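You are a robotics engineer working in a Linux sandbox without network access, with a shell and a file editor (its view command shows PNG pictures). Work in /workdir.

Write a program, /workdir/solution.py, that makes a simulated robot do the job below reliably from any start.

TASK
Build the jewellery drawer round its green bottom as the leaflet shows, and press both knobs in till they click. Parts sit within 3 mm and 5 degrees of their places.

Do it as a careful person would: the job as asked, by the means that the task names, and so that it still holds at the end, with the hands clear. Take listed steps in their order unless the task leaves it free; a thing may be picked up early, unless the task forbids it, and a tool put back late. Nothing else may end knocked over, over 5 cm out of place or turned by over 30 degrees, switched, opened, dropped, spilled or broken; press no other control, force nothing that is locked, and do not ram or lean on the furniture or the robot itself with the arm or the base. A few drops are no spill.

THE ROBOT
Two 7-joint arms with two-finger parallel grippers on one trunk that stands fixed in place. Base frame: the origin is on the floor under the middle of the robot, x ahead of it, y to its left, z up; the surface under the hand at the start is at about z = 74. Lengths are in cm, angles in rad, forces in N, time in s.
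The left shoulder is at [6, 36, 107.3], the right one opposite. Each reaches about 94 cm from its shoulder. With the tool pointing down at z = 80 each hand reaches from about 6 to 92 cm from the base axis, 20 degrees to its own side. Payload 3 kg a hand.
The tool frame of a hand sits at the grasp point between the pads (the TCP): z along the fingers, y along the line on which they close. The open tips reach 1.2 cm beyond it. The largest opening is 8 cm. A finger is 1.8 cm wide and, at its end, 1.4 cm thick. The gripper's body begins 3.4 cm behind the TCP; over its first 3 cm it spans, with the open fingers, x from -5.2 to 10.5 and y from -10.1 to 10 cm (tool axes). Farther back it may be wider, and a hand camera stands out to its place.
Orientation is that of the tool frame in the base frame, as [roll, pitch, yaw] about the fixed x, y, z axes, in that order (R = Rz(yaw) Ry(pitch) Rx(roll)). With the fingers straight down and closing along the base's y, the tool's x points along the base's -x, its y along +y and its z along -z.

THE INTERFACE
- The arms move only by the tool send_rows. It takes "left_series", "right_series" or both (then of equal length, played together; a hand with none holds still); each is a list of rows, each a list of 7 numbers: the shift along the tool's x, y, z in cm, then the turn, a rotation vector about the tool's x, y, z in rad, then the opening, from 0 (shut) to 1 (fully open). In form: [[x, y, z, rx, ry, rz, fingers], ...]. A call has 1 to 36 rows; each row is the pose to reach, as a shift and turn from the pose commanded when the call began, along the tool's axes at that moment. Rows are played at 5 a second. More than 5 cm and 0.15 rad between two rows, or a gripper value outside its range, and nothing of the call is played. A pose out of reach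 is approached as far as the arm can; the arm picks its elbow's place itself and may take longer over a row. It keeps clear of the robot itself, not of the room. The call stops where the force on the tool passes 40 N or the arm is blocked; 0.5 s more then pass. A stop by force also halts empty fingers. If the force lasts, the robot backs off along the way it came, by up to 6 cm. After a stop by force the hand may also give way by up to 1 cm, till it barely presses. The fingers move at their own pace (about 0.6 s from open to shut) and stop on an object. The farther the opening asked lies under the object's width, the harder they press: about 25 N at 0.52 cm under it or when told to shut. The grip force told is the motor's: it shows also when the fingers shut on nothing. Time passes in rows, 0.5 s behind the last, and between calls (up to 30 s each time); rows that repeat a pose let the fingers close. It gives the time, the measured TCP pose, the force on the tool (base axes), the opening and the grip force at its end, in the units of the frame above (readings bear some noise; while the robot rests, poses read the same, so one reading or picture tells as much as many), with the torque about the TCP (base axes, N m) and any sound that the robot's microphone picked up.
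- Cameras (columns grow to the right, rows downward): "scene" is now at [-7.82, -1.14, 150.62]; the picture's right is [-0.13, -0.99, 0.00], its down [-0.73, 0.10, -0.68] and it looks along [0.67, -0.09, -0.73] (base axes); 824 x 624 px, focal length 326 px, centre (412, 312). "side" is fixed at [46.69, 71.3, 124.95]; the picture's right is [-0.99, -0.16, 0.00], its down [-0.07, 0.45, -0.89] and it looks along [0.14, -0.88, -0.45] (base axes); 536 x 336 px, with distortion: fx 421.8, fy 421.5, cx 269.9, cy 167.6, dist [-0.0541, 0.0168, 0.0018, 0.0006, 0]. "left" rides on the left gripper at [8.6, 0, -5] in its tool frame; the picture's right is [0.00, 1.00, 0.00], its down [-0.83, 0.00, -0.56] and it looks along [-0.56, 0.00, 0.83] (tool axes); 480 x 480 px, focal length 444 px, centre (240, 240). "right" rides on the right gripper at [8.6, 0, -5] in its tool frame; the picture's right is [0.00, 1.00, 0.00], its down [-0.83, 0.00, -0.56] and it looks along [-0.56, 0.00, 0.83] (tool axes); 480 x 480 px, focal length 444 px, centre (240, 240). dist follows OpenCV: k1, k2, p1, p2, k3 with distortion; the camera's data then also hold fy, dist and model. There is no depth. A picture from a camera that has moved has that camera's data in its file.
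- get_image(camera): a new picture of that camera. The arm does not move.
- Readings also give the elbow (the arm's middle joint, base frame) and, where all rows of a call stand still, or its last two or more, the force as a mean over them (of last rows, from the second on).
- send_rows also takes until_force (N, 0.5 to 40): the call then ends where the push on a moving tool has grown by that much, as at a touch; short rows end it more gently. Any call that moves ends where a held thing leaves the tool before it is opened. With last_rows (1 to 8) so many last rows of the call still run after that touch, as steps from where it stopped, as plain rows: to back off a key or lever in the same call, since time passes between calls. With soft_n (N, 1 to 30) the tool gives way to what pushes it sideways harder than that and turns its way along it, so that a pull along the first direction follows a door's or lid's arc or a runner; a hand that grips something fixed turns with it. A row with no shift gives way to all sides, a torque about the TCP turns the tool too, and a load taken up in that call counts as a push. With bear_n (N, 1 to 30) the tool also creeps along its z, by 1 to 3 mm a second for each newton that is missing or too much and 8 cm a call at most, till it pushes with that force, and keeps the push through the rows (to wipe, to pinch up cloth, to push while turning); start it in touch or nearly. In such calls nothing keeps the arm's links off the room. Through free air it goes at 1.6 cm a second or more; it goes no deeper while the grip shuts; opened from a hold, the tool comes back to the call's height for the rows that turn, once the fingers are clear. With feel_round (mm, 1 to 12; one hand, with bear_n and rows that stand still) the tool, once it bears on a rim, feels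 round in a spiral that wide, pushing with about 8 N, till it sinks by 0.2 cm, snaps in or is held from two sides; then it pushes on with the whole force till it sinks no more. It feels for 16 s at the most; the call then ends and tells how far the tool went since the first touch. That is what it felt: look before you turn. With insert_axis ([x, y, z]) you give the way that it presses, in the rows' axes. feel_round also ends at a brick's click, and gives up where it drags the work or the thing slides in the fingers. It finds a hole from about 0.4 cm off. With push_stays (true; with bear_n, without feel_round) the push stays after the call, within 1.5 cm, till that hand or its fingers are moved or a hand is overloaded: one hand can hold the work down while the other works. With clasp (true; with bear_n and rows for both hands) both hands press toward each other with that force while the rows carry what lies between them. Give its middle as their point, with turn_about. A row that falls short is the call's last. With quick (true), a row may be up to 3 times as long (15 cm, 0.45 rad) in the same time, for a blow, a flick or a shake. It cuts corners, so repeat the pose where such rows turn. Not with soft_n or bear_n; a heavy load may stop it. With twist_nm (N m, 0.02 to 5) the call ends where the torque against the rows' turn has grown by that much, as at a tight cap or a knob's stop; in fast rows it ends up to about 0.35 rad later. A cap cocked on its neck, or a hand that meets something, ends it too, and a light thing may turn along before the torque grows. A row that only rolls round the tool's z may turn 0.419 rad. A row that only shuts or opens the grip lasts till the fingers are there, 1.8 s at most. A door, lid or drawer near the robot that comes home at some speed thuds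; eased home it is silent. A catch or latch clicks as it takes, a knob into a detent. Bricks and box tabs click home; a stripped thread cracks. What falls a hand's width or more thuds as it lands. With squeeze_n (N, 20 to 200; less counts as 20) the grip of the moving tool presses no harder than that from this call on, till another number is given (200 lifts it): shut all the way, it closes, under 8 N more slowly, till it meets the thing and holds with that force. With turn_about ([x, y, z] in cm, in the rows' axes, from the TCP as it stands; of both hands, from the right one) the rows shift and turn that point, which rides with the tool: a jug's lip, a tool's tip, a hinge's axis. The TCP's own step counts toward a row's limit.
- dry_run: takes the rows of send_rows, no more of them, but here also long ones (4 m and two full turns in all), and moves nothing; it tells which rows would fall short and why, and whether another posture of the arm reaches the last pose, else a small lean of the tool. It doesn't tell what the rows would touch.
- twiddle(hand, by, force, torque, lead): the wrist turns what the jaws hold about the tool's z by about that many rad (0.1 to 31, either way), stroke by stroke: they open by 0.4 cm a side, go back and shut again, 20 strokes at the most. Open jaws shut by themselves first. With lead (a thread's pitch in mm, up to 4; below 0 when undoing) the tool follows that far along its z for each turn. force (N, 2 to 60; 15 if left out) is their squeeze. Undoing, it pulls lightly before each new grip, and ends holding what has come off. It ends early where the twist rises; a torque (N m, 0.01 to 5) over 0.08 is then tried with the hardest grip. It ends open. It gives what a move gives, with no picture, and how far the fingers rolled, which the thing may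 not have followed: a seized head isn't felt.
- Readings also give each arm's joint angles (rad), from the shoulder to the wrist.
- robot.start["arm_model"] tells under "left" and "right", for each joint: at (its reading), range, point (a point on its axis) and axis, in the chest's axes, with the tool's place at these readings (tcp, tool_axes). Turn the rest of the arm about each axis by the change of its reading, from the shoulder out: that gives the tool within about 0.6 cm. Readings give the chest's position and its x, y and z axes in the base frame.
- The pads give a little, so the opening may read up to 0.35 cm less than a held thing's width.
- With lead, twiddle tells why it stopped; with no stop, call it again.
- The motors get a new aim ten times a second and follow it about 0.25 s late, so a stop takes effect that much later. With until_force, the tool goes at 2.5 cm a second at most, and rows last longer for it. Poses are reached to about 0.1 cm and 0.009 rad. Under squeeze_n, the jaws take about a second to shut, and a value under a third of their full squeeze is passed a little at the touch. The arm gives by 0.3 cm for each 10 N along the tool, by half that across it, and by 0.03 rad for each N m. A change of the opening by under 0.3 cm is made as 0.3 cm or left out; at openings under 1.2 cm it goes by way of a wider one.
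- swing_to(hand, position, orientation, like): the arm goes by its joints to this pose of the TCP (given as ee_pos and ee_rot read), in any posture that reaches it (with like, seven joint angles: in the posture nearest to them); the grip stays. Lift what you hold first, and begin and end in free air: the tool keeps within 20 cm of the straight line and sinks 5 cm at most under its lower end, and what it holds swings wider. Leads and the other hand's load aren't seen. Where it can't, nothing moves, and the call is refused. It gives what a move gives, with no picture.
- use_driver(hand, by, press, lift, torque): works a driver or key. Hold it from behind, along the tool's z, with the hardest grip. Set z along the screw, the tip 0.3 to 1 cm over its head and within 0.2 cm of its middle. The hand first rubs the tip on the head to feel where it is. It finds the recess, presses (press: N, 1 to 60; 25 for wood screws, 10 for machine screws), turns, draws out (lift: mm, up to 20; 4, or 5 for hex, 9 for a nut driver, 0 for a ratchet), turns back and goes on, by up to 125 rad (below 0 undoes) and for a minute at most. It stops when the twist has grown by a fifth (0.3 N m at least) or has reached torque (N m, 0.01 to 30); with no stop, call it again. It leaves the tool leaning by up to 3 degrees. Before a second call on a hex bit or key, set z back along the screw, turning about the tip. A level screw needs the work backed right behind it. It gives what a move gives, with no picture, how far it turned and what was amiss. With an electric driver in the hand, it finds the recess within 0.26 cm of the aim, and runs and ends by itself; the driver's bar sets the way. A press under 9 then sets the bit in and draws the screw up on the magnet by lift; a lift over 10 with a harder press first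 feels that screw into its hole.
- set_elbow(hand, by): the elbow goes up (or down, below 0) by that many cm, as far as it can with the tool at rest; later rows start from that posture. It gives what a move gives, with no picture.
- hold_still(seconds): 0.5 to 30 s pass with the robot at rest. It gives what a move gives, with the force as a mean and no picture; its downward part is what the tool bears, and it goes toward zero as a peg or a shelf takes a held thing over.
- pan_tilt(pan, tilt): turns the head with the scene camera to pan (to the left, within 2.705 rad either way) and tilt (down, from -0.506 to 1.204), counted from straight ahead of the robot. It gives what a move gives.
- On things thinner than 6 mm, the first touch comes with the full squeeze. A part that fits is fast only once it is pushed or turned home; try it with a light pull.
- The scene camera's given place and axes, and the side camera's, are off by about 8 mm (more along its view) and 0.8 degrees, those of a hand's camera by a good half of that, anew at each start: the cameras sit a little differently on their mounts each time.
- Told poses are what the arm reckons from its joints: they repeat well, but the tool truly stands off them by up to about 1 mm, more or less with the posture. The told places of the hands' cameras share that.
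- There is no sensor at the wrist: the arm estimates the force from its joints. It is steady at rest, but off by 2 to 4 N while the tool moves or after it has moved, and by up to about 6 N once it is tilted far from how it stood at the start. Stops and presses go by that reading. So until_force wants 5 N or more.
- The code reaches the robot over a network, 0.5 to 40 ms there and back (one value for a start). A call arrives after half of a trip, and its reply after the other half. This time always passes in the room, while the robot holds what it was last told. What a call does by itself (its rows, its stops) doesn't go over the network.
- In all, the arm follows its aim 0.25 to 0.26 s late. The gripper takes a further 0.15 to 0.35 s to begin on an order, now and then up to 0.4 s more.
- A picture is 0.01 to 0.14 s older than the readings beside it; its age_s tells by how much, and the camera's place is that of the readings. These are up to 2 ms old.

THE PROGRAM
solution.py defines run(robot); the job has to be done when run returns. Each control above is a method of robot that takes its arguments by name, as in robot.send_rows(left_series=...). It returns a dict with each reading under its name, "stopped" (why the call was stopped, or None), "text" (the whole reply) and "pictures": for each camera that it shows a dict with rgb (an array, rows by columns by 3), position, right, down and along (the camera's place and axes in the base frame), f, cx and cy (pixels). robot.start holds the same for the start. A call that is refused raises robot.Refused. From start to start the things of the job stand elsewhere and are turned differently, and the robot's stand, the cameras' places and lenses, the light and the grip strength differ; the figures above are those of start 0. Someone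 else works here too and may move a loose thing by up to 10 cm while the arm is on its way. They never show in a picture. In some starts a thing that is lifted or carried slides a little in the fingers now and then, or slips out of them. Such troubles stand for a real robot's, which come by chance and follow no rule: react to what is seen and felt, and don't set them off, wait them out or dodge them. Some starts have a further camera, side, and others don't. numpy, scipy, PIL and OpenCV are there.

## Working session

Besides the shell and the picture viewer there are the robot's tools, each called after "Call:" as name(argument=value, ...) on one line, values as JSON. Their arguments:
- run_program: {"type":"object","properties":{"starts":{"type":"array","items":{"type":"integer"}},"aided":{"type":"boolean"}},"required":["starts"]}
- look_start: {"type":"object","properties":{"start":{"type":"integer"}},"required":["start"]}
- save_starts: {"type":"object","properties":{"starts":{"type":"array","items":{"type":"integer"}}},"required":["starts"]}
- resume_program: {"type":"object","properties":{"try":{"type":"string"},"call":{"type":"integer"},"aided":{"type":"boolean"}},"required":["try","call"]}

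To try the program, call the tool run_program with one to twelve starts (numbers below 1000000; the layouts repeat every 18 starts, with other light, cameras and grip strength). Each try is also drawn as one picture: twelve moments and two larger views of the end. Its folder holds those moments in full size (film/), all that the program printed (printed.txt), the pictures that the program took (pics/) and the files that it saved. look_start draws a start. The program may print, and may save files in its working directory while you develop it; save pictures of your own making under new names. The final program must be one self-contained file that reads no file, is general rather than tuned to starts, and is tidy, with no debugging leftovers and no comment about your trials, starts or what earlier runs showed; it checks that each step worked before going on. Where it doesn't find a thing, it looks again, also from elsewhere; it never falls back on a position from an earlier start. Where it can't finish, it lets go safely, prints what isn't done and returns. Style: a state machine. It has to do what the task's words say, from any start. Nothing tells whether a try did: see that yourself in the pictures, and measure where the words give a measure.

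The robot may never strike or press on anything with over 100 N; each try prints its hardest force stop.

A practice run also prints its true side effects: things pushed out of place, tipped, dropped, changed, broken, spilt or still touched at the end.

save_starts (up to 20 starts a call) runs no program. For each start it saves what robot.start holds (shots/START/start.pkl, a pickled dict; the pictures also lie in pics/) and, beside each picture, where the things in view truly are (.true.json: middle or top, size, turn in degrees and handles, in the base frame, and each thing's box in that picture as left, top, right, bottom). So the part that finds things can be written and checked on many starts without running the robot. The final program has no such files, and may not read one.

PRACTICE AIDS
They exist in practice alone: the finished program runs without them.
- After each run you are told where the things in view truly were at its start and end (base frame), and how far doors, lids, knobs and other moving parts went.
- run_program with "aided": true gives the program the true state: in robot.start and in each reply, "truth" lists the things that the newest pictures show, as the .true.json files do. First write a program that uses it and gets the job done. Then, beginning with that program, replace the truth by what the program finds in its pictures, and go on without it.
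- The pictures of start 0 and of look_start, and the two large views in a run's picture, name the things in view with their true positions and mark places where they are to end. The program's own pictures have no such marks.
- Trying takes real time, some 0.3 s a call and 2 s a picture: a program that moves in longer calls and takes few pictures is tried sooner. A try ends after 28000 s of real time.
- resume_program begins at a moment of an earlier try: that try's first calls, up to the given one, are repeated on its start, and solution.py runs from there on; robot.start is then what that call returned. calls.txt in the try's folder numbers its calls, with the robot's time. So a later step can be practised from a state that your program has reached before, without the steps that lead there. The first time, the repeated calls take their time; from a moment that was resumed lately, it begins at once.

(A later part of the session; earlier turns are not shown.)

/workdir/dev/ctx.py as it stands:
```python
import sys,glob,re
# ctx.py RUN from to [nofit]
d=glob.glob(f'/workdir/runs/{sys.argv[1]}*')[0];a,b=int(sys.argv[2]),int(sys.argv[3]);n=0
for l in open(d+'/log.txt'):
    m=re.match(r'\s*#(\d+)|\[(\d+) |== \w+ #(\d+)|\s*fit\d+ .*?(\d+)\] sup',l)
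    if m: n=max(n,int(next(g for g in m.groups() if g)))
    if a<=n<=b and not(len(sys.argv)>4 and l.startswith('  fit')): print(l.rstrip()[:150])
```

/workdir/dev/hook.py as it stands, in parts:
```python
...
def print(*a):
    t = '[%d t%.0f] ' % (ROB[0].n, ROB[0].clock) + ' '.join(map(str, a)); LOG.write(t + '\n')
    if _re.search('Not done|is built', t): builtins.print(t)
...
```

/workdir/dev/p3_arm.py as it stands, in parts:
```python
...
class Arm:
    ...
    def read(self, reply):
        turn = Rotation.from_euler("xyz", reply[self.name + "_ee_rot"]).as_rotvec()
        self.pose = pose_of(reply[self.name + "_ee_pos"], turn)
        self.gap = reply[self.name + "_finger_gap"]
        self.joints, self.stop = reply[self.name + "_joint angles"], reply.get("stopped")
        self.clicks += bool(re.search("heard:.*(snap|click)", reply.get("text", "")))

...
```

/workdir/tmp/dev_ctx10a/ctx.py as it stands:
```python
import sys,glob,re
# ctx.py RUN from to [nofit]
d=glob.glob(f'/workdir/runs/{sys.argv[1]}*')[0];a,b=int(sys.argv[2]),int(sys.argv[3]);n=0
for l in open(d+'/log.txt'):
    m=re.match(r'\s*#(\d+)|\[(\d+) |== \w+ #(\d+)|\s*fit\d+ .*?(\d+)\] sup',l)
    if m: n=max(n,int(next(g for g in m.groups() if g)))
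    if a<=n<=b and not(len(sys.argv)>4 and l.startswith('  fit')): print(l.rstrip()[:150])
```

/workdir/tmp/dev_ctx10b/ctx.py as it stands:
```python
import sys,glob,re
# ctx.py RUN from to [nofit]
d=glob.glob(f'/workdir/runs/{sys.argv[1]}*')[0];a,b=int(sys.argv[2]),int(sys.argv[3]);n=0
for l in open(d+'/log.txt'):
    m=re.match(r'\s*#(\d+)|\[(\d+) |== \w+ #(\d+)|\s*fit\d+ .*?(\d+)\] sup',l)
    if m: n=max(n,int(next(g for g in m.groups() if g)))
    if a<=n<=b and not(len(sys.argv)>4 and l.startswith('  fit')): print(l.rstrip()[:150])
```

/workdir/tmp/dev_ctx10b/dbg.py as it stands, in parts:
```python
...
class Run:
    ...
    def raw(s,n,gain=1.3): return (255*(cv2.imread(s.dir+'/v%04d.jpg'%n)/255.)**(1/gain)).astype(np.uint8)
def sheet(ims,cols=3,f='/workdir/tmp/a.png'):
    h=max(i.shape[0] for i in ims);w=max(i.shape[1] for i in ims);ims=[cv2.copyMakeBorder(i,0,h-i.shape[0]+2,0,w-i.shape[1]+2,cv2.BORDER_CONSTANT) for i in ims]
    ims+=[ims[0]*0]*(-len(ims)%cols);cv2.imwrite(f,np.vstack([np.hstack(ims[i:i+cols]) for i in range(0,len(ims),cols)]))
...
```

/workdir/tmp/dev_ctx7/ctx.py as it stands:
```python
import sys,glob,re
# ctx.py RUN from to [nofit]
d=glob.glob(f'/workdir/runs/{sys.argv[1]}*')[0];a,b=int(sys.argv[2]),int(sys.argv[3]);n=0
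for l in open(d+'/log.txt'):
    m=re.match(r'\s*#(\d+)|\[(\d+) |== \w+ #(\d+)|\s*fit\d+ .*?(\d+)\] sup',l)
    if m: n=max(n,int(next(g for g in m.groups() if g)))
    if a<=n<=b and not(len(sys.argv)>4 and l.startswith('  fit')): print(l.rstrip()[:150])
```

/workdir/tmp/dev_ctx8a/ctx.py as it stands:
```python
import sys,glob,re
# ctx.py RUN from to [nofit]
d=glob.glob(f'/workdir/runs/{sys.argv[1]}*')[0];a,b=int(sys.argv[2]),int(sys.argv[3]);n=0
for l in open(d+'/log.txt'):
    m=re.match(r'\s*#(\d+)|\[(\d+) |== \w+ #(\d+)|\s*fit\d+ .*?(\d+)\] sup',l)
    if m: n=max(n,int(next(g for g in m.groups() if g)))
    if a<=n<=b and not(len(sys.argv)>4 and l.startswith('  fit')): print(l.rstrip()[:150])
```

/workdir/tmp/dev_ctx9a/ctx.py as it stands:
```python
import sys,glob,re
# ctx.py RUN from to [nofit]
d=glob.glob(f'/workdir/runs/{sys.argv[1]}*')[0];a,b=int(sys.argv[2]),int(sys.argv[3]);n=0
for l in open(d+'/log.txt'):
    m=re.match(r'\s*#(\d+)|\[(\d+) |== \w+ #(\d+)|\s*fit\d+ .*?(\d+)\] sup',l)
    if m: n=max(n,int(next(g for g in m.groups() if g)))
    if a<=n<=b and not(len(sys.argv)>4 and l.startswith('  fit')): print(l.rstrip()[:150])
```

```bash
cd /workdir && sed -n 335,540p dev/p5_job.py
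```

```text
            return State.SLIDE_BOTTOM
        if self.begin(itertools.chain(*[self.moves_aside(thing, self.arms) for thing in obstacles])):
            return State.PICK
        self.site, self.stuck = None, self.stuck + obstacles
        raise Trouble("the site cannot be cleared")

    def begin(self, moves):
        """Takes the first of the moves that its arm can make; tells whether there is one."""
        for move in itertools.islice(untried_first(moves), 60):
            pick, place = move.grip.on(move.thing), move.seat.locate() @ move.grip.tool
            goals = [pick @ shift(z=-9), pick, shift(z=move.seat.entry + 5) @ place, shift(z=move.seat.release) @ place]
            if move.arm.reaches(self.partner(move.arm), *goals):
                self.move = move
                return True
        return False

    def moves_onward(self, thing, step, arms):
        """Moves that take an upright part into the drawer, or a lying knob into the stand."""
        scene = self.others(thing)
        if thing.upright:
            count = LIKE_TURNED.get(step.kind, 1)
            seats = [Seat(lambda turn=turn: guided_pose(step, self.built) @ spin(Z, turn), list(self.built.values()),
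                          step.entry, step.release, step)
                     for turn in np.arange(count) * 2 * np.pi / count]
            yield from plan_moves(thing, upright_grips(step.kind, step.hold), seats, arms, scene)
        elif thing.kind == "knob" and abs(thing.pose[2, 2]) < 0.3:
            thing.pose = thing.pose @ spin(Z, np.arctan2(-thing.pose[2, 1], -thing.pose[2, 0]))
            for leans, askew in (((0.85, 0.75), 0.1), ((-0.5,), 0.12), ((0.65, -0.4), 0.22)):
                moves = plan_moves(thing, knob_grips(leans), self.stand_seats(askew), arms, scene)
                yield from itertools.islice(moves, 8)

    def stand_seats(self, lean):
        """The free holes of the stand, for a knob that comes leaning toward the upright hand."""
        stand, askew = self.stand, shift(z=0.45) @ spin(Y, lean) @ shift(z=-0.45)
        return [Seat(lambda pose=hole @ spin(Z, turn) @ askew: stand.pose @ pose, [stand], 0.7, 0.28,
                     rests=inverse(askew))
                for hole in HOLES if room(carry(stand.pose @ hole, [[0, 0, 1.4]]), self.loose) > 1
                for turn in np.arange(12) * np.pi / 6]

    def moves_to_hand(self, thing):
        """Moves that take a lying board by its edges and hold it out upright for the other hand."""
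        if thing.shape.size.max() < 10 or abs(thing.pose[2, 2]) > 0.7:
            return
        scene, length = self.others(thing), thing.shape.size.argmax()
        grips = [grip for grip in square_grips(thing) if abs(grip.tool[2, 1]) > 0.99
                 and abs(grip.tool[length, 3] - HOLDS[thing.kind][0][0][length]) > 5.9]
        for grip in usable(thing, with_skews(thing, grips), self.arms, scene):
            for arm in self.arms:
                tools = [shift(x, y * arm.side, 92) @ spin(X, arm.side * np.pi / 2) @ spin(Z, roll)
                         for x, y, roll in itertools.product((58, 50, 66), (0, 12, -12), (0, np.pi))]
                seats = [Seat(lambda pose=tool @ inverse(grip.tool): pose, offer=True,
                              cost=-0.1 * min(norm(tool[:2, 3] - self.site[:2, 3]), 20))
                         for tool in tools if (tool @ inverse(grip.tool))[2, 2] > 0]
                yield from itertools.islice(plan_moves(thing, [grip], seats, [arm], scene), 3)

    def moves_from_hand(self, step):
        """Moves by which the free hand takes over the board that the other holds out."""
        thing = self.holder.load.thing
        if step and thing.kind == step.kind:
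            yield from self.moves_onward(thing, step, [self.arm])
        yield from self.moves_aside(thing, [self.arm], grips=list(upright_grips(thing.kind, 0)))

    def moves_aside(self, thing, arms, error=None, grips=None):
        """Moves that lay a thing on a free spot, more upright if that can be.

        With an error, the spot has to suit the next step even if the thing comes to lie that far off it.
        """
        scene = self.others(thing)
        sites = [Thing("site", pose, BUILDING_SITE) for pose in (self.site, self.bottom.pose) if pose is not None]
        options = stances(thing.kind)
        present = max(options, key=lambda stance: stance[2, :3] @ thing.pose[2, :3])
        for stance in [stance for stance in options if stance[2, 2] > present[2, 2] + 0.3] + [present]:
            places = free_places(thing, stance, self.mat, scene + sites, arms)
            landed = [replace(grip, landing=landing(thing.shape, grip, stance))
                      for grip in grips or square_grips(thing)]
            landed = [grip for grip in landed if grip.landing is not None]
            if not grips:
                landed = [grip for grip in with_skews(thing, landed)
                          if grip.square or grip.width < 3 or stance is present]
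            for grip in usable(thing, landed, arms, scene):
                seats = [Seat(lambda pose=place @ grip.landing: pose, rests=inverse(grip.landing) @ stance, cost=cost)
                         for cost, place in places]
                moves = itertools.islice(plan_moves(thing, [grip], seats, arms, scene), 60)
                yield from itertools.islice((move for move in moves if not error or stance is not options[0]
                                             or self.leads_on(thing, move.seat.locate() @ move.seat.rests, error)), 5)

    def leads_on(self, thing, pose, error):
        """Whether the next step could go on if a thing lay at a pose, give or take an error."""
        before, middle = thing.pose, carry(pose, thing.shape.middle)
        for x, y, turn in ((1, 0, 0.1), (-1, 0, -0.1), (0, 1, -0.1), (0, -1, 0.1)):
            thing.pose = nudged(pose, error * np.r_[x, y, 0, turn * Z], middle)
            move = next(self.moves_onward(thing, self.step, self.arms), None)
            if move is None:
                break
        thing.pose = before
        return move is not None

    # -- states: moving things

    def slide_bottom(self):
        """Draws the bottom to the site under the fingertips, stroke by stroke."""
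        bottom = self.bottom
        for stroke in range(16):
            self.track(bottom, self.views_of(bottom.middle, 30, 1), 0.7 if stroke else 0.3)
            if off_site(bottom.pose, self.site) < 0.7:
                self.site = bottom.pose
                self.approved.add("bottom")
                return State.CHECK
            scene = self.others(bottom)
            touches = ((plan_touch([point], 3.0, way, yaw_of(bottom.pose), self.arms, scene), way, pose)
                       for point, way, pose in plan_strokes(bottom, self.site, scene))
            touch, way, pose = next((option for option in touches if option[0]), (None, None, None))
            if not touch:
                break
            self.drag(bottom, touch, 3.0, way, wrap(yaw_of(pose) - yaw_of(bottom.pose)))
            bottom.pose = pose
        self.site = None
        raise Trouble("the bottom does not get to its site")

    def draw_out(self):
        """Draws the next part, which the fingers cannot get round, into the open."""
        for thing in self.unracked:
            if thing.kind == self.step.kind and thing.corners[:, 2].min() < TABLE + 0.4:
                for touch, way in plan_drags(thing, self.mat, self.arms, self.others(thing)):
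                    self.drag(thing, touch, 0.0, way)
                    thing.pose = pose_of(way) @ thing.pose
                    self.track(thing, self.close_views(thing, 2), 0.5)
                    return State.PLAN
        raise Trouble(f"the hands find no way to move the {self.step.kind}")

    def drag(self, thing, touch, opening, way, turn=0.0):
        """Presses the fingertips on a thing and takes it along."""
        arm, tool = touch
        self.use(arm)
        self.travel(shift(z=1.2) @ tool, opening)
        if not arm.feel(shift(z=-0.6) @ tool, force=6):
            raise Lost(thing, "is not under the fingers")
        arm.move(shift(z=-0.35) @ arm.aim, stride=0.1)
        arm.move(nudged(arm.aim, np.r_[way, turn * Z], arm.aim[:3, 3]), stride=0.4)
        arm.go(shift(z=1.5) @ arm.aim, stride=0.4)

    def pick(self):
        """Goes in on a thing by the hand's camera and grips it."""
        thing, grip, seat = self.move.thing, self.move.grip, self.move.seat
        arm, planned = self.use(self.move.arm), thing.middle
        self.travel(grip.on(thing) @ shift(z=-9))
        first = arm.look()
        self.track(thing, [first], 0.25)
        if norm(thing.middle - planned) > 0.5:
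            return State.PLAN
        arm.opening = grip.opening
        arm.go(grip.on(thing) @ shift(z=-3.2), stride=1.2, dwell=3)
        self.track(thing, [first, arm.look()], 0.08)
        tool = grip.on(thing)
        arm.settle(tool @ shift(z=-2.2), np.zeros((1, 3)), 0.09)
        if arm.feel(tool, force=8, stride=0.3):
            short = arm.pose[2, 3] - tool[2, 3]
            if short > 0.3:
                arm.go(arm.aim @ shift(z=-3), stride=1)
                raise Lost(thing, "is not free for the fingers")
            arm.move(shift(z=max(short, 0) + 0.08) @ tool, dwell=2)
        arm.grip(0, squeeze_n=25 if thing.shape.colour == "red" else 60)
        if not -0.4 < arm.gap - grip.width < 0.25:
            gap = arm.gap
            arm.grip(grip.opening)
            raise Lost(thing, f"is not in the fingers, which have shut to {gap:.1f} cm")
        giver, origin, in_joint = self.arms[1], thing.pose, seat.step and self.stands_by(thing)
        if giver.load:
            origin = None
            giver.grip(8)
            giver.go(giver.aim @ shift(z=-8), giver.rest)
        arm.load = Load(thing, grip, origin, arm.look(), self.scene)
        if in_joint:
            return State.STRAIGHTEN
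        arm.go(shift(z=1.2) @ arm.aim, stride=0.3, dwell=0)
        return State.HOLD_OUT if seat.offer else State.APPROACH if seat.anchors else State.SET_DOWN

    def hold_out(self):
        """Holds a board upright in the air."""
        arm, load = self.arm, self.arm.load
        self.travel(self.move.seat.locate() @ inverse(load.pose))
        if load.watch(arm.look(), self.scene):
            self.travel(self.move.seat.locate() @ inverse(load.pose))
        load.thing.pose, load.thing.steady = arm.pose @ load.pose, False
        return State.PLAN

    def set_down(self):
        """Lowers the held thing onto a free spot till it touches; a board that has swung is pressed level."""
        arm, load, seat = self.arm, self.arm.load, self.move.seat
        load.watch(arm.look(), self.scene)
        tool, corners = seat.locate() @ inverse(load.first), load.thing.shape.corners
        sag = max(carry(tool @ load.first, corners)[:, 2].min() - carry(tool @ load.pose, corners)[:, 2].min(), 0)
        self.travel(shift(z=seat.entry + sag) @ tool)
        if arm.feel(shift(z=-0.4) @ tool, force=6) and load.size > 10 and arm.pose[2, 3] > tool[2, 3] + 0.2:
            arm.feel(shift(z=-0.3) @ tool, force=14)
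        if arm.pose[2, 3] < tool[2, 3] + sag + 0.9:
            return State.LET_GO
        if load.blocked:
            return State.RELEASE
        load.blocked, load.origin = True, None
        load.thing.stopovers.append(carry(seat.locate(), load.thing.shape.middle)[:2])
        raise Trouble(f"something is in the way of the {load.thing.kind}")

    # -- states: fitting a part

    def seat_tool(self, height):
```

```bash
cd /workdir && cat dev/p4_plan.py
```

```text
# ------------------------------------------------------------------------------------ the leaflet

@dataclass
class Step:
    """One part's place in the drawer: u runs along the face, v from front to back.

    mates name the parts that guide it, each with a point (u, v) and the ways in which it guides.
    entry is the height over its seat at which the part first meets another, release the height at
    which the fingers have to let go. dodge has rows of (height, u, v): shifts that keep it off the
    rims on the way in. dip has rows of (height, ahead, down) for a board that goes in with its far
    end first. outward is the way that takes a wall off the bottom's rim, splay how far its back end
    is set out to let the end in, snug how far its joints may gape. hold picks one of its grips.
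    """
    name: str
    kind: str
    place: tuple
    mates: list
    entry: float
    release: float = 0.0
    dodge: list = ((0, 0, 0),)
    dip: list = ((0, 0, 0),)
    outward: tuple = (0, 0)
    splay: float = 0.0
    snug: float = np.inf
    hold: int = 0

    @property
    def wall(self):
        return any(self.outward)


def leaflet_steps():
    sides = (("left", -1), ("right", 1))

    def walls(u, v, left, right, front, back):
        return ([(name, u, v + d, "u") for name in (left, right) for d in (-2, 2)]
                + [(name, u + d, v, "v") for name in (front, back) for d in (-2, 2)])

    mates = [("bottom", u, -6, "uv") for u in (-9, 9)]
    steps = [Step("face", "face", (0, -6.7, 0), mates, 1.0, dodge=[(0.05, 0, 0), (0.6, 0, -0.25)], outward=(0, -1))]
    for (name, s), guide in zip(sides, ("face", "left side")):
        mates = [("face", 9.8 * s, -6.3, "uv"), (guide, 9.8 * s, 6.4, "u"), ("bottom", 9.8 * s, 6.4, "u")]
        steps.append(Step(f"{name} side", f"{name} side", (9.8 * s, 0.7, 0), mates, 5.0,
                          dodge=[(3.4, 0, 0), (4.6, 0, 0.12)], outward=(s, 0), splay=0.08 * s, snug=0.27))
    mates = [(f"{name} side", 9.6 * s, 6.4, "uv") for name, s in sides]
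    steps.append(Step("end", "end", (0, 6.4, 0), mates, 5.0, outward=(0, 1), snug=0.33))
    dip = [(3.2, 0, 0), (3.8, 0.1, 0.4), (4.35, 0.1, 0.4), (4.5, -0.18, 0.4)]
    mates = [(f"{name} side", 9.5 * s, 0, "uv") for name, s in sides]
    steps.append(Step("long divider", "long divider", (0, 0, 0.5), mates, 4.9, dip=dip))
    for name, s in sides:
        mates = [("face", 3.2 * s, -6, "uv"), ("end", 3.2 * s, 6, "uv"), ("long divider", 3.2 * s, 0, "u")]
        steps.append(Step(f"{name} divider", "short divider", (3.2 * s, 0, 0.5), mates, 4.9, dip=dip))
    for name, v, wall, release, off_wall, hold in (
            ("back roll", -1.25, "long divider", 1.35, (0.04, -0.2, -0.2), 0),
            ("middle roll", -3.1, "long divider", 1.55, (0.04, -0.1, -0.1), 0),
            ("front roll", -4.95, "face", 2.45, (0, 0, 0.2), 1)):
        dodge = list(zip((1.5, 2.1, 2.9, 4.1), (0, -0.1, -0.1, 0.2), np.take(off_wall, [0, 1, 1, 2])))
        mates = walls(-6.4, v, "left side", "left divider", wall, wall)
        steps.append(Step(name, "roll", (-6.4, v, 0.5), mates, 4.5, release, dodge, hold=hold))
    mates = walls(6.4, -3.1, "right divider", "right side", "face", "long divider")
    dodge = [(1.2, 0, 0), (1.9, 0.08, -0.08), (2.9, 0.08, -0.08), (4.1, -0.2, 0.2)]
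    steps.append(Step("pillow", "pillow", (6.4, -3.1, 0.5), mates, 4.5, 0.9, dodge))
    for name, s, wall in (("front", -1, "face"), ("back", 1, "end")):
        mates = walls(0, 3.1 * s, "left divider", "right divider", wall, "long divider")
        dodge = [(1.0, 0, 0), (2.2, 0, -0.2 * s)]
        steps.append(Step(f"{name} cover", "cover", (0, 3.1 * s, 2.4), mates, 2.6, 0.38, dodge))
    for name, s in (("front", -1), ("back", 1)):
        mates = [(f"{name} cover", u, 3.1 * s, "uv") for u in (-2, 2)]
        steps.append(Step(f"{name} knob", "knob", (0, 3.1 * s, 2.8), mates, 0.6))
    for name, s in sides:
        mates = [("face", 5.8 * s + d, -7.3, "uv") for d in (-2, 2)]
        steps.append(Step(f"{name} pull", "pull", (5.8 * s, -8.0, 0.8), mates, 4.2, 1.2, [(2.6, 0, 0), (3.8, 0, -0.1)]))
    return steps


STEPS = leaflet_steps()
PLACES = {"bottom": np.eye(4), **{step.name: shift(*step.place) for step in STEPS}}

KIT = [  # what looks alike, how many there are, how it rests
    (["leaflet"], 1, STANDING), (["bottom"], 1, STANDING), (["face"], 1, STANDING), (["end"], 1, RACKED),
    (["left side", "right side"], 2, RACKED), (["long divider"], 1, RACKED), (["short divider"], 2, RACKED),
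    (["pillow"], 1, STANDING), (["roll"], 3, STANDING), (["cover"], 2, STANDING), (["stand"], 1, STANDING),
    (["pull"], 2, STANDING), (["knob"], 2, LYING)]
RACKS = [(["end"], 1.5), (["long divider"], 1.1), (["left side", "right side", "short divider"], 1.2)]
DRAWER = Shape([box(10.3, (-6, 8), (0, 5)), box(11.3, (-7.5, -5.9), (0, 5)), box(6.6, (-9, -7), (0, 5))])
BUILDING_SITE = Shape([box(12.7, (-10.4, 9.4), (0, 5))])
DRAWER_POINTS = wire(DRAWER.solids, 0.7)


def rack_under(things, height):
    """The rack in which some things stand side by side."""
    frame = level(things[0].pose)
    frame[2, 3] = TABLE
    corners = carry(inverse(frame), np.vstack([thing.corners for thing in things]))
    (x0, y0, _), (x1, y1, _) = corners.min(0) - 0.9, corners.max(0) + 0.9
    return Thing("rack", frame, Shape([box((x0, x1), (y0, y1), (0, height))]))


def drawer_frame(name, thing, near):
    """The drawer's frame as one built-in part has it, of the like ones the nearest to a given frame."""
    count = LIKE_TURNED.get(thing.kind, 1)
    turn = yaw_of(near) - yaw_of(thing.pose)
    turn = turn if thing.kind == "knob" else np.rint(turn * count / (2 * np.pi)) * 2 * np.pi / count
    return level(thing.pose @ spin(Z, turn)) @ inverse(PLACES[name])


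def joints(step, built, frame):
    """For each way in which a mate guides: how a frame's u, v and turn bear on it, and how far off the mate lies."""
    for name, u, v, ways in step.mates:
        moved = carry(inverse(frame) @ drawer_frame(name, built[name], frame), [u, v, 0]) - [u, v, 0]
        if "u" in ways:
            yield 1, 0, -v, moved[0] + step.splay * (v > 0)
        if "v" in ways:
            yield 0, 1, u, moved[1]


def guided_pose(step, built):
    """The pose at which a part best meets its mates as they now stand."""
    frame = built["bottom"].pose
    rows = np.array([*0.01 * np.eye(3, 4), *joints(step, built, frame)])
    du, dv, turn = np.linalg.lstsq(rows[:, :3], rows[:, 3], rcond=None)[0]
    return level(frame) @ shift(du, dv) @ spin(Z, turn) @ PLACES[step.name]


def misfit(step, part, built):
    """How far a part lies off its place, as a share of what will do; a roll is shoved home by the next."""
    frame = drawer_frame(step.name, part, built["bottom"].pose)
    off = inverse(guided_pose(step, built)) @ frame @ PLACES[step.name]
    gape = max(abs(along * gap) for along, _, _, gap in joints(step, built, frame))
    return max(norm(off[:2, 3]) / (0.6 if step.kind == "roll" else 0.27), gape / step.snug,
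               abs(yaw_of(off)) / min(0.08, 0.6 / part.shape.size.max()))


# ------------------------------------------------------------------------------------------ grips

LEANS = (0, -0.15, 0.15, -0.3, 0.3, -0.45, 0.45, 0.6)
ALONG_X, ALONG_Y = -np.pi / 2, 0.0
HOLDS = {  # where the fingertips go, the way they close, the width between them
    "face": [((0, 0, 3.2), ALONG_Y, 1.6)],
    "left side": [((0, -2.0, 3.2), ALONG_X, 1.0)],
    "right side": [((0, -2.0, 3.2), ALONG_X, 1.0)],
    "end": [((0, 0, 3.2), ALONG_Y, 1.0)],
    "long divider": [((0, 0, 1.15), ALONG_Y, 0.6)],
    "short divider": [((0, 1.6, 1.15), ALONG_X, 0.6)],
    "roll": [((0, 0, 1.35), ALONG_Y, 1.8), ((0, 0, 2.2), ALONG_X, 5.7)],
    "pillow": [((0, 0, 2.3), ALONG_X, 2.6)],
    "cover": [((0, 0, 0.5), ALONG_X, 6.6)],
    "knob": [((0, 0, 0.95), ALONG_Y, 1.3)],
    "pull": [((0, 0, 3.15), ALONG_Y, 2.0)],
}
PAD = np.mgrid[-0.7:0.71:0.14, 0:1, -0.5:1.11:0.1].reshape(3, -1).T


@dataclass(eq=False)
class Grip:
    """The tool's pose in a thing's frame, and the landing at which the thing can be let go on the table.

    Fingers that come with a skew turn the thing as they shut; leeway is how much of that it will follow.
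    """
    tool: np.ndarray
    width: float
    cost: float = 0.0
    leeway: float = 0.0
    skew: np.ndarray = None
    landing: np.ndarray = None
    opening: float = 8.0

    @property
    def square(self):
        return self.skew is None

    def on(self, thing):
        """The tool's pose as the fingers begin to shut."""
        return thing.pose @ (self.tool if self.square else self.tool @ self.skew)


def upright_grips(kind, hold):
    """The grips with which a part goes into the drawer: from above, straight or leaning."""
    tips, across, width = HOLDS[kind][hold]
    count = LIKE_TURNED.get(kind, 1)
    turns = [(2 * np.pi * k / count, 0) for k in range(count)] + [(0, np.pi)] * (count == 1)
    for (turn, flip), lean in itertools.product(turns, LEANS):
        tool = (spin(Z, turn) @ pose_of(tips + 0.6 * abs(np.sin(lean)) * Z) @ spin(Z, across + flip)
                @ spin(Y, lean) @ DOWN @ shift(z=-1.2))
        tail_hidden = kind.endswith("side") and tool[1, 0] > 0
        yield Grip(tool, width, 4 * abs(lean) + 1.5 * tail_hidden)


def knob_grips(leans):
    """Grips across the head of a lying knob; a lean above zero lifts the camera's side."""
    for lean in leans:
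        tool = spin(Z, 0.0 if lean >= 0 else np.pi) @ spin(Y, lean) @ DOWN
        tips = carry(tool, [(-0.9, 0, 1.15), (0.9, 0, 1.15)])
        tool = shift(-0.98 - tips[:, 0].min(), 0, TABLE + 0.13 - tips[:, 2].min()) @ tool
        yield Grip(inverse(LYING) @ tool, 1.3)


def pinch(shape, tool):
    """The grip that the pads get on a shape near a tool pose, or None if they would not hold it."""
    enter, leave = np.array([solid.span(carry(tool, PAD), tool[:3, 1]) for solid in shape.solids]).transpose(1, 0, 2)
    near, far = np.where(leave > enter, enter, np.inf).min(0), np.where(leave > enter, leave, -np.inf).max(0)
    touching = np.sum((near < near.min() + 0.1) & (far > far.max() - 0.1))
    if touching < 8 or not 0.4 < far.max() - near.min() < 7:
        return None
    return Grip(tool @ shift(y=(far.max() + near.min()) / 2), far.max() - near.min(), 20 / touching)


def square_grips(thing):
    """Grips from above across a thing's axes, however it lies: deep or shallow, straight or leaning."""
    shape, up = thing.shape, thing.pose[2, :3]
    axes = [unit(np.cross(up, Z)), Z] if thing.kind == "knob" and abs(up[2]) < 0.9 else [X, Y, Z]
    for across in (sign * axis for axis in axes for sign in (1, -1) if abs(axis @ up) < 0.7):
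        down = unit((up @ across) * across - up)
        frame = pose_of(shape.centroid)
        frame[:3, :3] = np.c_[np.cross(across, down), across, down]
        corners = carry(inverse(frame), shape.corners)
        half, top, foot = abs(corners[:, 0]).max(), corners[:, 2].min(), corners[:, 2].max()
        offsets = np.r_[0, half - 1, 1 - half] if half > 1.7 else [0]
        offsets = np.r_[offsets, [x for x in (-7, -4.6, -2.5, 2.5, 4.6, 7) if abs(x) < half - 1.5]]
        deep = min(foot - 0.15, top + 2.0)
        depths = [deep, top + 0.8] if deep > top + 1.3 else [deep]
        for x, depth, lean in itertools.product(offsets, depths, (0, -0.25, 0.25, -0.5, 0.5, -0.7, 0.7, -0.82, 0.82)):
            grip = pinch(shape, frame @ shift(x, 0, depth - 0.6 * abs(np.sin(lean))) @ spin(Y, lean) @ shift(z=-1.2))
            if grip:
                yield replace(grip, cost=grip.cost + 3 * abs(lean) + 0.3 * abs(x) + (depth < deep),
                              leeway=np.arctan2(half - abs(x) - 0.4, grip.width / 2) * (shape.size.max() < 10))


def with_skews(thing, grips):
    """The grips, and such as meet the thing turned or tipped a little against them; wide ones tend to jam."""
    for grip in grips:
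        tool = thing.pose @ grip.tool
        turns = [turn for turn in (-0.5, -0.25, 0.25, 0.5) if abs(turn) < grip.leeway]
        slope = np.arcsin(tool[2, 1])
        tips = {-0.2, -0.1, 0, 0.1, 0.2} if abs(slope) < 0.1 else {0, slope / 2, slope}
        for turn, tip in itertools.product([0] + turns, tips):
            step = np.r_[abs(tip) * (grip.width / 2 + 0.8) * Z, turn * Z + tip * unit(tool[:3, 0] * [1, 1, 0])]
            skew = inverse(tool) @ nudged(tool, step, carry(tool, [0, 0, 1.2])) if turn or tip else None
            yield replace(grip, cost=grip.cost + (16 * abs(turn) + 25 * abs(tip)) * max(grip.width - 2, 1), skew=skew)


def free_opening(thing, grip, scene):
    """The best opening with which the hand gets to a grip and up again, or None."""
    tool = grip.on(thing)
    if hand_room(tool, grip.width, scene) < -0.1:
        return None
    way = [tool, tool @ shift(z=-2), tool @ shift(z=-4.5), tool @ shift(z=-9), shift(z=2.5) @ tool]
    for margin in (0.7, 0.45, 0.27) if grip.square else (1.2, 0.7):
        opening = min(grip.width + 2 * margin, 8)
        if (all(hand_room(pose, opening, scene) >= 0 for pose in way)
                and hand_room(tool, opening - 0.3, [thing]) >= 0):
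            return opening
    return None


# --------------------------------------------------------------------------------------- planning

@dataclass
class Seat:
    """Where a carried thing goes. If it has anchors, they are looked at again on the way there.

    rests is how the thing turns once it is let go; an offer is a place in the air, for the other hand.
    """
    locate: callable
    anchors: list = ()
    entry: float = 2.0
    release: float = 0.0
    step: Step = None
    rests: np.ndarray = field(default_factory=lambda: np.eye(4))
    cost: float = 0.0
    offer: bool = False


@dataclass
class Move:
    thing: Thing
    arm: Arm
    grip: Grip
    seat: Seat
    attempt: int = 0
    nudge: np.ndarray = 0.0
    views: list = None


def plan_moves(thing, grips, seats, arms, scene):
    """The ways to take a thing to one of the seats, the best first; the first arm is preferred."""
    places = [(seat, shift(z=seat.release) @ seat.locate()) for seat in seats]
    options = []
    for arm, grip in itertools.product(arms, list(grips)):
        pick = grip.on(thing)
        first = min(arm.slack(pick), arm.slack(pick @ shift(z=-9)))
        cost = grip.cost + 0.15 * max(3 - first, 0) + 0.2 * (arm is not arms[0]) + failure_cost(thing, arm, grip)
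        for seat, place in places if first > 0 else ():
            second = arm.slack(place @ grip.tool)
            if second > 0:
                rolls = arm.bearings(pick)[2], arm.bearings(place @ grip.tool)[2]
                strain = 0.1 * np.ptp(rolls) + 0.04 * np.dot(rolls, rolls) + 0.2 * max(4 - second, 0)
                options.append((cost + seat.cost + strain, arm, grip, seat, place))
    openings = {}
    for _, arm, grip, seat, place in sorted(options, key=lambda option: option[0]):
        if grip not in openings:
            openings[grip] = grip.opening if arm.load else free_opening(thing, grip, scene)
        if openings[grip] and all(hand_room(shift(z=up) @ place @ grip.tool, grip.width, scene) >= -0.12
                                  for up in (0, 2)):
            yield Move(thing, arm, replace(grip, opening=openings[grip]), seat)


def usable(thing, grips, arms, scene):
    """The best few of the grips that are in reach and have room."""
    grips = sorted(grips, key=lambda grip: grip.cost + min(failure_cost(thing, arm, grip) for arm in arms))
    near = (grip for grip in grips
            if any(min(arm.slack(grip.on(thing)), arm.slack(grip.on(thing) @ shift(z=-9))) > 0 for arm in arms))
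    return itertools.islice((grip for grip in near if arms[0].load or free_opening(thing, grip, scene)), 6)


def failure_cost(thing, arm, grip):
    """What speaks against a grip because ones like it have failed."""
    return sum(1 + (arm is other) for other, failed in thing.failures
               if np.dot(apart(grip.tool, failed.tool), (1, 2)) < 0.8)


def untried_first(moves):
    """The moves in their order, but those last whose like has failed twice."""
    later = []
    for move in moves:
        if failure_cost(move.thing, move.arm, move.grip) < 4:
            yield move
        else:
            later.append(move)
    yield from later


def landing(shape, grip, stance):
    """The least askew pose on the table at which the hand has room and from which a shape falls into a stance."""
    axis = np.cross((stance @ grip.tool)[:3, 2], -Z)
    limit = 0.7 * tipping(shape, stance, unit(np.cross(axis, Z))) if norm(axis) > 0.1 else 0.0
    for askew in np.arange(0, min(limit, 0.55) + 1e-6, 0.06):
        pose = on_table(shape, spin(unit(axis), askew) @ stance)
        if hand_room(pose @ grip.tool, grip.width + 0.5, []) >= -0.03:
            return pose
    return None


def free_places(thing, stance, mat, scene, arms):
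    """Shifts and turns that lay a thing on the mat with room round it and in easy reach, each with a cost."""
    corner, cell = np.array([16.0, -68.0]), 0.5
    cells = np.insert(np.indices((176, 272)).transpose(1, 2, 0) * cell + corner, 2, TABLE + 0.3, axis=2)
    spare = np.min([other.distance(cells) for other in scene] + [1 - mat.distance(cells)], axis=0)
    spots = np.mgrid[32:86:2.0, -52:53:2.0].reshape(2, -1).T
    nearest = np.min([norm(spots - arm.shoulder[:2]) for arm in arms], axis=0)
    effort = 0.15 * norm(spots - thing.middle[:2]) + 0.5 * np.maximum(abs(nearest - 54) - 10, 0)
    effort += sum(6 * (norm(spots - spot) < 3) for spot in thing.stopovers)
    places = []
    for turn in np.arange(8) * np.pi / 4:
        outline = np.unique(np.rint(carry(spin(Z, turn) @ stance, thing.shape.skin)[:, :2] / cell), axis=0)
        least = spare[tuple(((spots[:, None] - corner) / cell + outline).astype(int).T)].min(0)
        costs = effort - 2 * np.minimum(least, 4) - 0.5 * np.minimum(least, 6)
        places += [(costs[k], shift(*spots[k]) @ spin(Z, turn)) for k in np.argsort(costs + 99 * (least < 1.2))[:40]
                   if least[k] >= 1.2]
    return places


def swept(start, goal):
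    """Points along the rim of the bottom on its way from one pose to another."""
    turn, way = wrap(yaw_of(goal) - yaw_of(start)), goal[:3, 3] - start[:3, 3]
    skin = SHAPES["bottom"].skin
    return np.vstack([carry(nudged(start, t * np.r_[way, turn * Z], start[:3, 3]), skin[::2])
                      for t in np.linspace(0, 1, 3 + int(norm(way) / 3 + abs(turn) * 5))])


def off_site(pose, site):
    """How far the points of the bottom lie from their places at a site, as a mean."""
    return np.hypot(norm(site[:2, 3] - pose[:2, 3]), GYRATION * wrap(yaw_of(site) - yaw_of(pose)))


def in_the_way(things, start, site):
    """The things that lie on the bottom, on its way to a site or too near to the drawer there."""
    way, drawer, felt = swept(start, site), Thing("drawer", site, DRAWER), Thing("bottom", shift(z=0.25) @ start)
    found = []
    for thing in things:
        margin = 2.4 if thing.corners[:, 2].max() > TABLE + 3 else 0.8
        snug = min(room(carry(start, SHAPES["bottom"].skin), [thing]) - 0.05, 0.5)
        if ((off_site(start, site) > 0.7 and room(way, [thing]) < snug) or room(thing.skin, [felt]) < -0.15
                or (thing.kind != "face" and room(thing.skin, [drawer]) < margin)):
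            found.append(thing)
    return found


def hemmed_in(thing, site, fixed, arms):
    """Whether the drawer's walls would leave the hands no plain grip on a thing that lies where it was found."""
    scene = fixed + [Thing("drawer", site, DRAWER)]
    return (apart(thing.pose, thing.home)[0] < 1 and thing.corners[:, 2].max() < TABLE + 2
            and not any(usable(thing, square_grips(thing), arms, scene)))


def plan_site(bottom, loose, fixed, arms):
    """Where to build: near the bottom, in reach of both hands, with room for them all round."""
    leaflet = next(thing for thing in fixed if thing.kind == "leaflet")
    start = bottom.pose
    askew = wrap(-np.pi / 2 - yaw_of(start))
    turns = {0.0, askew, *np.linspace(0, askew, 1 + int(abs(askew) / 0.2))}
    hands = [shift(0, 6.4, 4.4) @ DOWN] + [shift(u, -1, 4.4) @ spin(Z, np.pi / 2) @ DOWN for u in (-9.8, 9.8)]
    options = []
    for dx, dy, turn in itertools.product(np.arange(-18, 11), np.arange(-18, 22), turns):
        site = nudged(start, np.r_[dx, dy, 0, turn * Z], start[:3, 3])
        cost = (np.hypot(dx, dy) + 8 * abs(turn)) * 0.3 + 1.5 * bool(dx or dy or turn)
        cost += 12 * max(abs(askew - turn) - 0.3, 0)
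        for arm in arms:
            far = norm(carry(site, [(u, v, 0) for u in (-8, 8) for v in (-3, 2)])[:, :2] - arm.shoulder[:2]).max()
            cost += 0.4 * max(far - 76, 0) + 0.8 * max(far - 80, 0)
        options.append((cost, site))
    best, least, snug = None, np.inf, min(room(bottom.skin, fixed), 0.3) - 0.05
    for cost, site in sorted(options, key=lambda option: option[0]):
        if cost > least:
            break
        if (room(carry(site, DRAWER_POINTS), fixed) > 1.2 and room(swept(start, site), fixed) > snug
                and min(hand_room(site @ hand, 2, [leaflet]) for hand in hands) > 1.2):
            cost += sum(6 if thing.kind == "face" else 2.5 for thing in in_the_way(loose, start, site))
            if cost < least:
                best, least = site, cost
    if best is None:
        raise Trouble("there is no room to build the drawer")
    return best


def plan_strokes(bottom, site, scene):
    """Strokes that draw the bottom toward a site, the best first: a point on it, its way, the new pose."""
    options = []
    for u, v, most in itertools.product((-7, 0, 7), (-3.5, 0, 3.5), (1, 2, 4, 10)):
        spot, pose = np.array([u, v, 0.5]), bottom.pose
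        way = (carry(site, spot) - carry(pose, spot)) * [1, 1, 0]
        way = unit(way) * min(norm(way), most)
        for _ in range(4):
            lever = pose[:3, :2] @ spot[:2]
            turn = np.cross(lever, way / 4) / (lever @ lever + GYRATION ** 2)
            pose = nudged(pose, np.r_[way / 4, turn], carry(pose, spot))
        if apart(pose, bottom.pose)[1] < 0.35:
            options.append((off_site(pose, site), carry(bottom.pose, spot), way, pose))
    snug = min(room(bottom.skin, scene), 0.3) - 0.05
    for rest, point, way, pose in sorted(options, key=lambda option: option[0]):
        if rest < off_site(bottom.pose, site) - 0.05 and room(swept(bottom.pose, pose), scene) > snug:
            yield point, way, pose


def plan_touch(points, opening, way, heading, arms, scene):
    """An arm and a tool pose that put the fingertips on one of the points and take them some way on, or None."""
    options = []
    for arm, point, turn, lean in itertools.product(arms, points, np.arange(12) * np.pi / 6, (0, -0.2, -0.4, 0.3)):
        tool = pose_of(point + 0.65 * abs(lean) * Z) @ spin(Z, heading + turn) @ spin(Y, lean) @ DOWN @ shift(z=-1.2)
        if min(arm.slack(tool), arm.slack(pose_of(way) @ tool)) > 0.5:
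            swing = abs(arm.bearings(tool)[0] - arm.bearings(arm.aim)[0])
            cost = 0.2 * swing + 8 * abs(lean) + 3 * norm(point - points[0]) + (arm is not arms[0])
            options.append((cost, arm, tool))
    for _, arm, tool in sorted(options, key=lambda option: option[0]):
        if all(hand_room(pose_of(np.multiply(way, t) + 0.2 * Z) @ tool, opening, scene) >= 0 for t in (0, 0.5, 1)):
            return arm, tool
    return None


def plan_drags(thing, mat, arms, scene):
    """Touches on top of a thing, each with a way that draws it into the open and into reach; the best first."""
    def merit(way):
        far = min(norm((points[0] + way - arm.shoulder)[:2]) for arm in arms)
        return (sum(room(thing.skin + t * way, scene) for t in (0.2, 0.6, 1))
                - 0.5 * max(far - 68, 0) - max(mat.distance(points[0] + way), 0))

    points = carry(thing.pose, thing.shape.centroid) + np.insert([(0, 0), *ring(0.4)[::4]], 2, 0, axis=1)
    points[:, 2] = surface(points, [thing])
    snug = min(room(thing.skin, scene), 0.3) - 0.1
    for way in sorted(np.insert(ring(4.0), 2, 0, axis=1), key=merit, reverse=True):
        if all(room(thing.skin + t * way, scene) > snug for t in (0.2, 0.6, 1)):
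            touch = plan_touch(points, 0.0, way, 0.0, arms, scene)
            if touch:
                yield touch, way


def plan_route(arm, goal, opening, scene):
    """Waypoints to a goal: up, over everything and down."""
    start, hang = arm.aim, 3.0
    if arm.load:
        load = carry(arm.load.pose, arm.load.thing.shape.skin)
        hang = max(1.5, *(pose[2, 3] - carry(pose, load)[:, 2].min() for pose in (start, goal)))
    best, most = None, -np.inf
    for extra, back in ((0, 0), (0, 6), (5, 0), (5, 12), (14, 8), (24, 0)):
        height = TABLE + 6.8 + hang + extra
        ends = [shift(z=max(height - pose[2, 3], 0)) @ pose for pose in (start, goal)]
        route = [ends[0], *[shift(x=-back) @ end for end in ends if back], ends[1], goal]
        poses = [pose for a, b in zip(route[:-2], route[1:-1]) for pose in arm.between(a, b, 3, 0.2)]
        spare = min(min(hand_room(pose, opening, scene), arm.slack(pose) + 1.8,
                        room(carry(pose, load), scene) if arm.load else 4) for pose in poses)
        if spare > most:
            best, most = route, spare
        if spare > 0.8:
            break
    if most < -0.3:
        raise Trouble(f"the {arm.name} hand finds no free way")
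    return best


def vantages(arm, other, target, distance, scene):
    """Poses from which the hand's camera sees a point steeply from above, well apart from each other."""
    heading = arm.bearings(arm.aim)[0]
    options, eyes = [], []
    for turn, slant in itertools.product(np.arange(-5, 6) * np.pi / 6, (0.05, 0.2, 0.35, 0.5, 0.65, 0.8)):
        pose = arm.aiming(target, distance, heading + turn, slant)
        if arm.slack(pose) > 1:
            options.append((slant + 0.2 * abs(arm.bearings(pose)[0] - heading), pose))
    for _, pose in sorted(options, key=lambda option: option[0]):
        eye = (pose @ arm.mount)[:2, 3]
        if (all(abs(eye - earlier).min() > 0.2 * distance for earlier in eyes)
                and hand_room(pose, 8, scene) > 1.5 and arm.reaches(other, pose)):
            eyes.append(eye)
            yield pose
```

```bash
cd /workdir && python3 dev/ctx.py 032_start5013 418 436 nofit | cut -c1-330
```

```text
  FLAW face: off [-0.    0.05 -0.  ] turned -0.000 support 0.72 free 0.72 rise 0.03 proud None
  FLAW left side: off [ 0.01 -0.02 -0.  ] turned 0.004 support 0.73 free 0.73 rise -0.02 proud None
  FLAW right side: off [ 0.06  0.07 -0.  ] turned -0.013 support 0.65 free 0.66 rise 0.16 proud None
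== plan #418
== pick #419 ('end', 'right', None, 'lean 0.20', 'width 5.0 open 6.4', 'skew')
  #420 t556 l n18  p[ 51.93  50.03 106.02] F[ 1. -1. -1.] gap8.01
  #421 t560 r n17  p[41.45  2.76 85.47] F[ 1. -1. -1.] gap8.01
  #423 t562 r n8  p[40.34  2.75 79.74] F[ 0. -2.  1.] gap6.40
  #425 t563 r n3  p[40.09  2.7  78.69] F[-1. -2.  0.] gap6.40
  #426 t566 r n9 until=8 p[39.66  2.68 76.55] F[-1. -3. -0.] gap6.40
  #427 t568 r n6 squee=60 p[39.65  2.69 76.52] F[ 1. -2.  0.] gap0.00
  #428 t569 r n6  p[39.35  2.84 77.09] F[ 1. -2. -0.] gap5.98 stopped in row 1: the force on the tool passed its limit at 53 N (the readings are from 
[428 t569] pick: the end is not in the fingers, which have shut to 0.0 cm
== plan #428
== search #428
  #432 t571 r n5  p[39.31  2.87 83.8 ] F[ 1. -2. -2.] gap6.40
  #433 t573 r n7  p[ 40.13  -3.26 101.18] F[-1. -0.  1.] gap8.01
  #435 t575 r n8  p[ 45.45 -13.68  99.71] F[ 0. -1.  1.] gap8.01
```

```bash
cd /workdir && cat dev/dbg.py | head -70; python3 dev/ctx.py 032_start5013 436 480 nofit | cut -c1-220 | head -60
```

```text
exec(open('/workdir/dev/off.py').read())
def things_of(ds): return [Thing(k,p,None if c is None else Shape([Hull(h) for h in c]),st) for k,p,c,st in ds]
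class Run:
    def __init__(s,pre):
        s.dir=glob.glob(f'/workdir/runs/{pre}*')[0];d=pickle.load(open(s.dir+'/debug.pkl','rb'));s.V,s.F,s.S=d['views'],d['fits'],d['snaps'];s.arms={n:FA(n) for n in('left','right')}
    def view(s,n):
        d=s.V[n];a=s.arms[d['hand']];a.pose=d['tool'];a.gap=d['gap'];a.mat=np.float32(d['mat']) if d['mat'] is not None else a.mat;a.cast=a.cast if d.get('cast') is None else d['cast']
        if n>44 or not np.allclose(d['correction'],np.eye(4)): a.correction=d['correction']
        T=d['told'];return View(dict(rgb=cv2.imread(s.dir+'/v%04d.jpg'%n)[...,::-1],f=d['f'],cx=d['cx'],cy=d['cy'],position=T[:3,3],right=T[:3,0],down=T[:3,1],along=T[:3,2]),a)
    def fit(s,k):
        f=s.F[k];V=[s.view(n) for n in f['views']]
        for v,l in zip(V,f['loads']):
            if l: v.load=things_of(l)[0]
        return things_of(f['things']),V,things_of(f['scene']),f
    def show(s,i,crop=480,gain=1.3,**o):
        T,V,S,f=s.fit(i);return [overlay(v,T,S,crop=crop,gain=gain,**o) for v in V]
    def raw(s,n,gain=1.3): return (255*(cv2.imread(s.dir+'/v%04d.jpg'%n)/255.)**(1/gain)).astype(np.uint8)
def sheet(ims,cols=3,f='/workdir/tmp/a.png'):
    h=max(i.shape[0] for i in ims);w=max(i.shape[1] for i in ims);ims=[cv2.copyMakeBorder(i,0,h-i.shape[0]+2,0,w-i.shape[1]+2,cv2.BORDER_CONSTANT) for i in ims]
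    ims+=[ims[0]*0]*(-len(ims)%cols);cv2.imwrite(f,np.vstack([np.hstack(ims[i:i+cols]) for i in range(0,len(ims),cols)]))
class Rb:
    class Refused(Exception): pass
    def dry_run(s,**k): return {'text':'ok'}
def job_at(R,n):
    d=R.S[n];r=Rb();r.start=pickle.load(open('/workdir/shots/0/start.pkl','rb'));J=Job(r)
    for a,v in zip(J.arms,d['arms']): vars(a).update(v);a.robot=r;a.load=None;a.joints=[0]*7
    J.fixed,J.loose=things_of(d['fixed']),things_of(d['loose']);J.built=dict(zip(d['built'],things_of(d['built'].values())))
    J.mat=Hull(d['mat']);vars(J).update(d['plain']);J.missing=[J.loose[i] if i>=0 else J.bottom for i in d['missing']];J.pending=[State(p) for p in d['pending']]
    return J
  #437 t581 r n24  p[ 35.24  -3.8  100.82] F[ 0. -2.  0.] gap8.01
  #442 t584 r n5  p[44.76 -6.86 96.39] F[ 1. -4. -3.] gap8.01
  #444 t587 r n12  p[39.15 -7.48 96.43] F[ 2. -1.  1.] gap8.01
  #446 t590 r n12  p[33.11 -1.17 94.33] F[ 2. -2. -1.] gap8.01
[447 t590] found the end at [42.  -5.6 74.5]
== plan #447
== review #447
  #448 t595 r n4  p[ 33.04  -1.13 105.01] F[ 1. -0.  0.] gap8.01
  #449 t599 r n15  p[ 52.15 -49.87 106.08] F[ 1. -1.  1.] gap5.00
  #450 t600 l n2  p[ 51.99  49.99 106.  ] F[ 0. -2. -0.] gap8.01
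  #451 t601 l n2  p[ 51.99  49.99 106.  ] F[ 0. -2. -0.] gap5.00
  #452 t603 r n8  p[ 47.21 -28.75 104.56] F[ 2. -3.  2.] gap5.00
  #454 t605 r n6  p[ 61.26 -29.65 104.76] F[ 0. -2.  0.] gap5.00
  #456 t606 r n5  p[ 70.96 -32.8  105.84] F[-1. -2.  1.] gap5.00
  #458 t608 r n8  p[ 67.49 -10.2  105.81] F[ 2. -3.  2.] gap5.00
  #460 t610 r n5  p[ 59.67  -7.11 105.27] F[ 0. -6. -1.] gap5.00
  #462 t612 r n6  p[ 47.14  -5.77 104.43] F[-0. -3.  0.] gap5.00
  #464 t614 r n11  p[ 53.66  -7.05 106.15] F[ 0. -2.  0.] gap5.00
  #466 t618 r n12  p[ 71.86 -10.57 106.6 ] F[ 0. -2.  2.] gap5.00
  #468 t622 r n18  p[ 58.05 -20.23 105.98] F[ 1. -0.  1.] gap5.00
  #470 t626 r n16  p[ 60.9  -19.99 106.72] F[-2. -2.  0.] gap5.00
  #472 t628 r n10  p[ 52.2  -49.82 106.1 ] F[0. 2. 1.] gap5.00
  #473 t630 l n8  p[ 47.05  28.72 104.54] F[-2. -0.  1.] gap5.00
  #475 t632 l n6  p[ 61.15  29.66 104.81] F[-1.  0.  0.] gap5.00
  #477 t634 l n5  p[ 70.82  32.86 105.94] F[-0. -0. -0.] gap5.00
  #479 t636 l n8  p[ 67.38  10.22 106.04] F[1. 0. 0.] gap5.00
```

```bash
cd /workdir && export OMP_NUM_THREADS=1 OPENBLAS_NUM_THREADS=1 && cat > tmp/v1.py <<'E'
exec(open('/workdir/dev/dbg.py').read())
R=Run('032_start5013')
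print(sorted(R.V)[:60])
for n in R.V:
    if 400<n<450:
        t=[x for x in (R.V[n].get('truth') or []) if 'end' in str(x.get('name',''))]
        print(n,R.V[n]['state'],t)
ns=[n for n in sorted(R.V) if 420<=n<=447]
sheet([R.raw(n) for n in ns[:6]],3)
E
python3 tmp/v1.py | cut -c1-300
```

```text
[303, 305, 309, 311, 317, 319, 328, 330, 332, 337, 339, 341, 347, 349, 351, 353, 355, 357, 359, 361, 363, 365, 368, 370, 372, 374, 376, 378, 380, 382, 384, 386, 391, 393, 396, 398, 402, 410, 412, 416, 418, 422, 424, 434, 436, 438, 443, 445, 447, 453, 455, 457, 459, 461, 463, 465, 467, 469, 471, 474]
402 pick [{'name': 'drawer end', 'centre': [40.1, -6.2, 75.2], 'size': [19.6, 1.0, 5.0], 'yaw': -86.0, 'tilt': 67, 'foot_top_z': [73.7, 76.6]}]
410 check [{'name': 'drawer end', 'centre': [40.1, -6.2, 75.2], 'size': [19.6, 1.0, 5.0], 'yaw': -86.0, 'tilt': 67, 'foot_top_z': [73.7, 76.6]}]
412 check [{'name': 'drawer end', 'centre': [40.1, -6.2, 75.2], 'size': [19.6, 1.0, 5.0], 'yaw': -86.0, 'tilt': 67, 'foot_top_z': [73.7, 76.6]}]
416 check [{'name': 'drawer end', 'centre': [40.1, -6.2, 75.2], 'size': [19.6, 1.0, 5.0], 'yaw': -86.0, 'tilt': 67, 'foot_top_z': [73.7, 76.6]}]
418 check [{'name': 'drawer end', 'centre': [40.1, -6.2, 75.2], 'size': [19.6, 1.0, 5.0], 'yaw': -86.0, 'tilt': 67, 'foot_top_z': [73.7, 76.6]}]
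422 pick [{'name': 'drawer end', 'centre': [40.1, -6.2, 75.2], 'size': [19.6, 1.0, 5.0], 'yaw': -86.0, 'tilt': 67, 'foot_top_z': [73.7, 76.6]}]
424 pick [{'name': 'drawer end', 'centre': [40.1, -6.2, 75.2], 'size': [19.6, 1.0, 5.0], 'yaw': -86.0, 'tilt': 67, 'foot_top_z': [73.7, 76.6]}]
434 search [{'name': 'drawer end', 'centre': [42.0, -5.6, 74.5], 'size': [19.6, 1.0, 5.0], 'yaw': -90.0, 'tilt': 90, 'foot_top_z': [74.0, 75.0]}]
436 search [{'name': 'drawer end', 'centre': [42.0, -5.6, 74.5], 'size': [19.6, 1.0, 5.0], 'yaw': -90.0, 'tilt': 90, 'foot_top_z': [74.0, 75.0]}]
438 search [{'name': 'drawer end', 'centre': [42.0, -5.6, 74.5], 'size': [19.6, 1.0, 5.0], 'yaw': -90.0, 'tilt': 90, 'foot_top_z': [74.0, 75.0]}]
443 search [{'name': 'drawer end', 'centre': [42.0, -5.6, 74.5], 'size': [19.6, 1.0, 5.0], 'yaw': -90.0, 'tilt': 90, 'foot_top_z': [74.0, 75.0]}]
445 search [{'name': 'drawer end', 'centre': [42.0, -5.6, 74.5], 'size': [19.6, 1.0, 5.0], 'yaw': -90.0, 'tilt': 90, 'foot_top_z': [74.0, 75.0]}]
447 search [{'name': 'drawer end', 'centre': [42.0, -5.6, 74.5], 'size': [19.6, 1.0, 5.0], 'yaw': -90.0, 'tilt': 90, 'foot_top_z': [74.0, 75.0]}]
```

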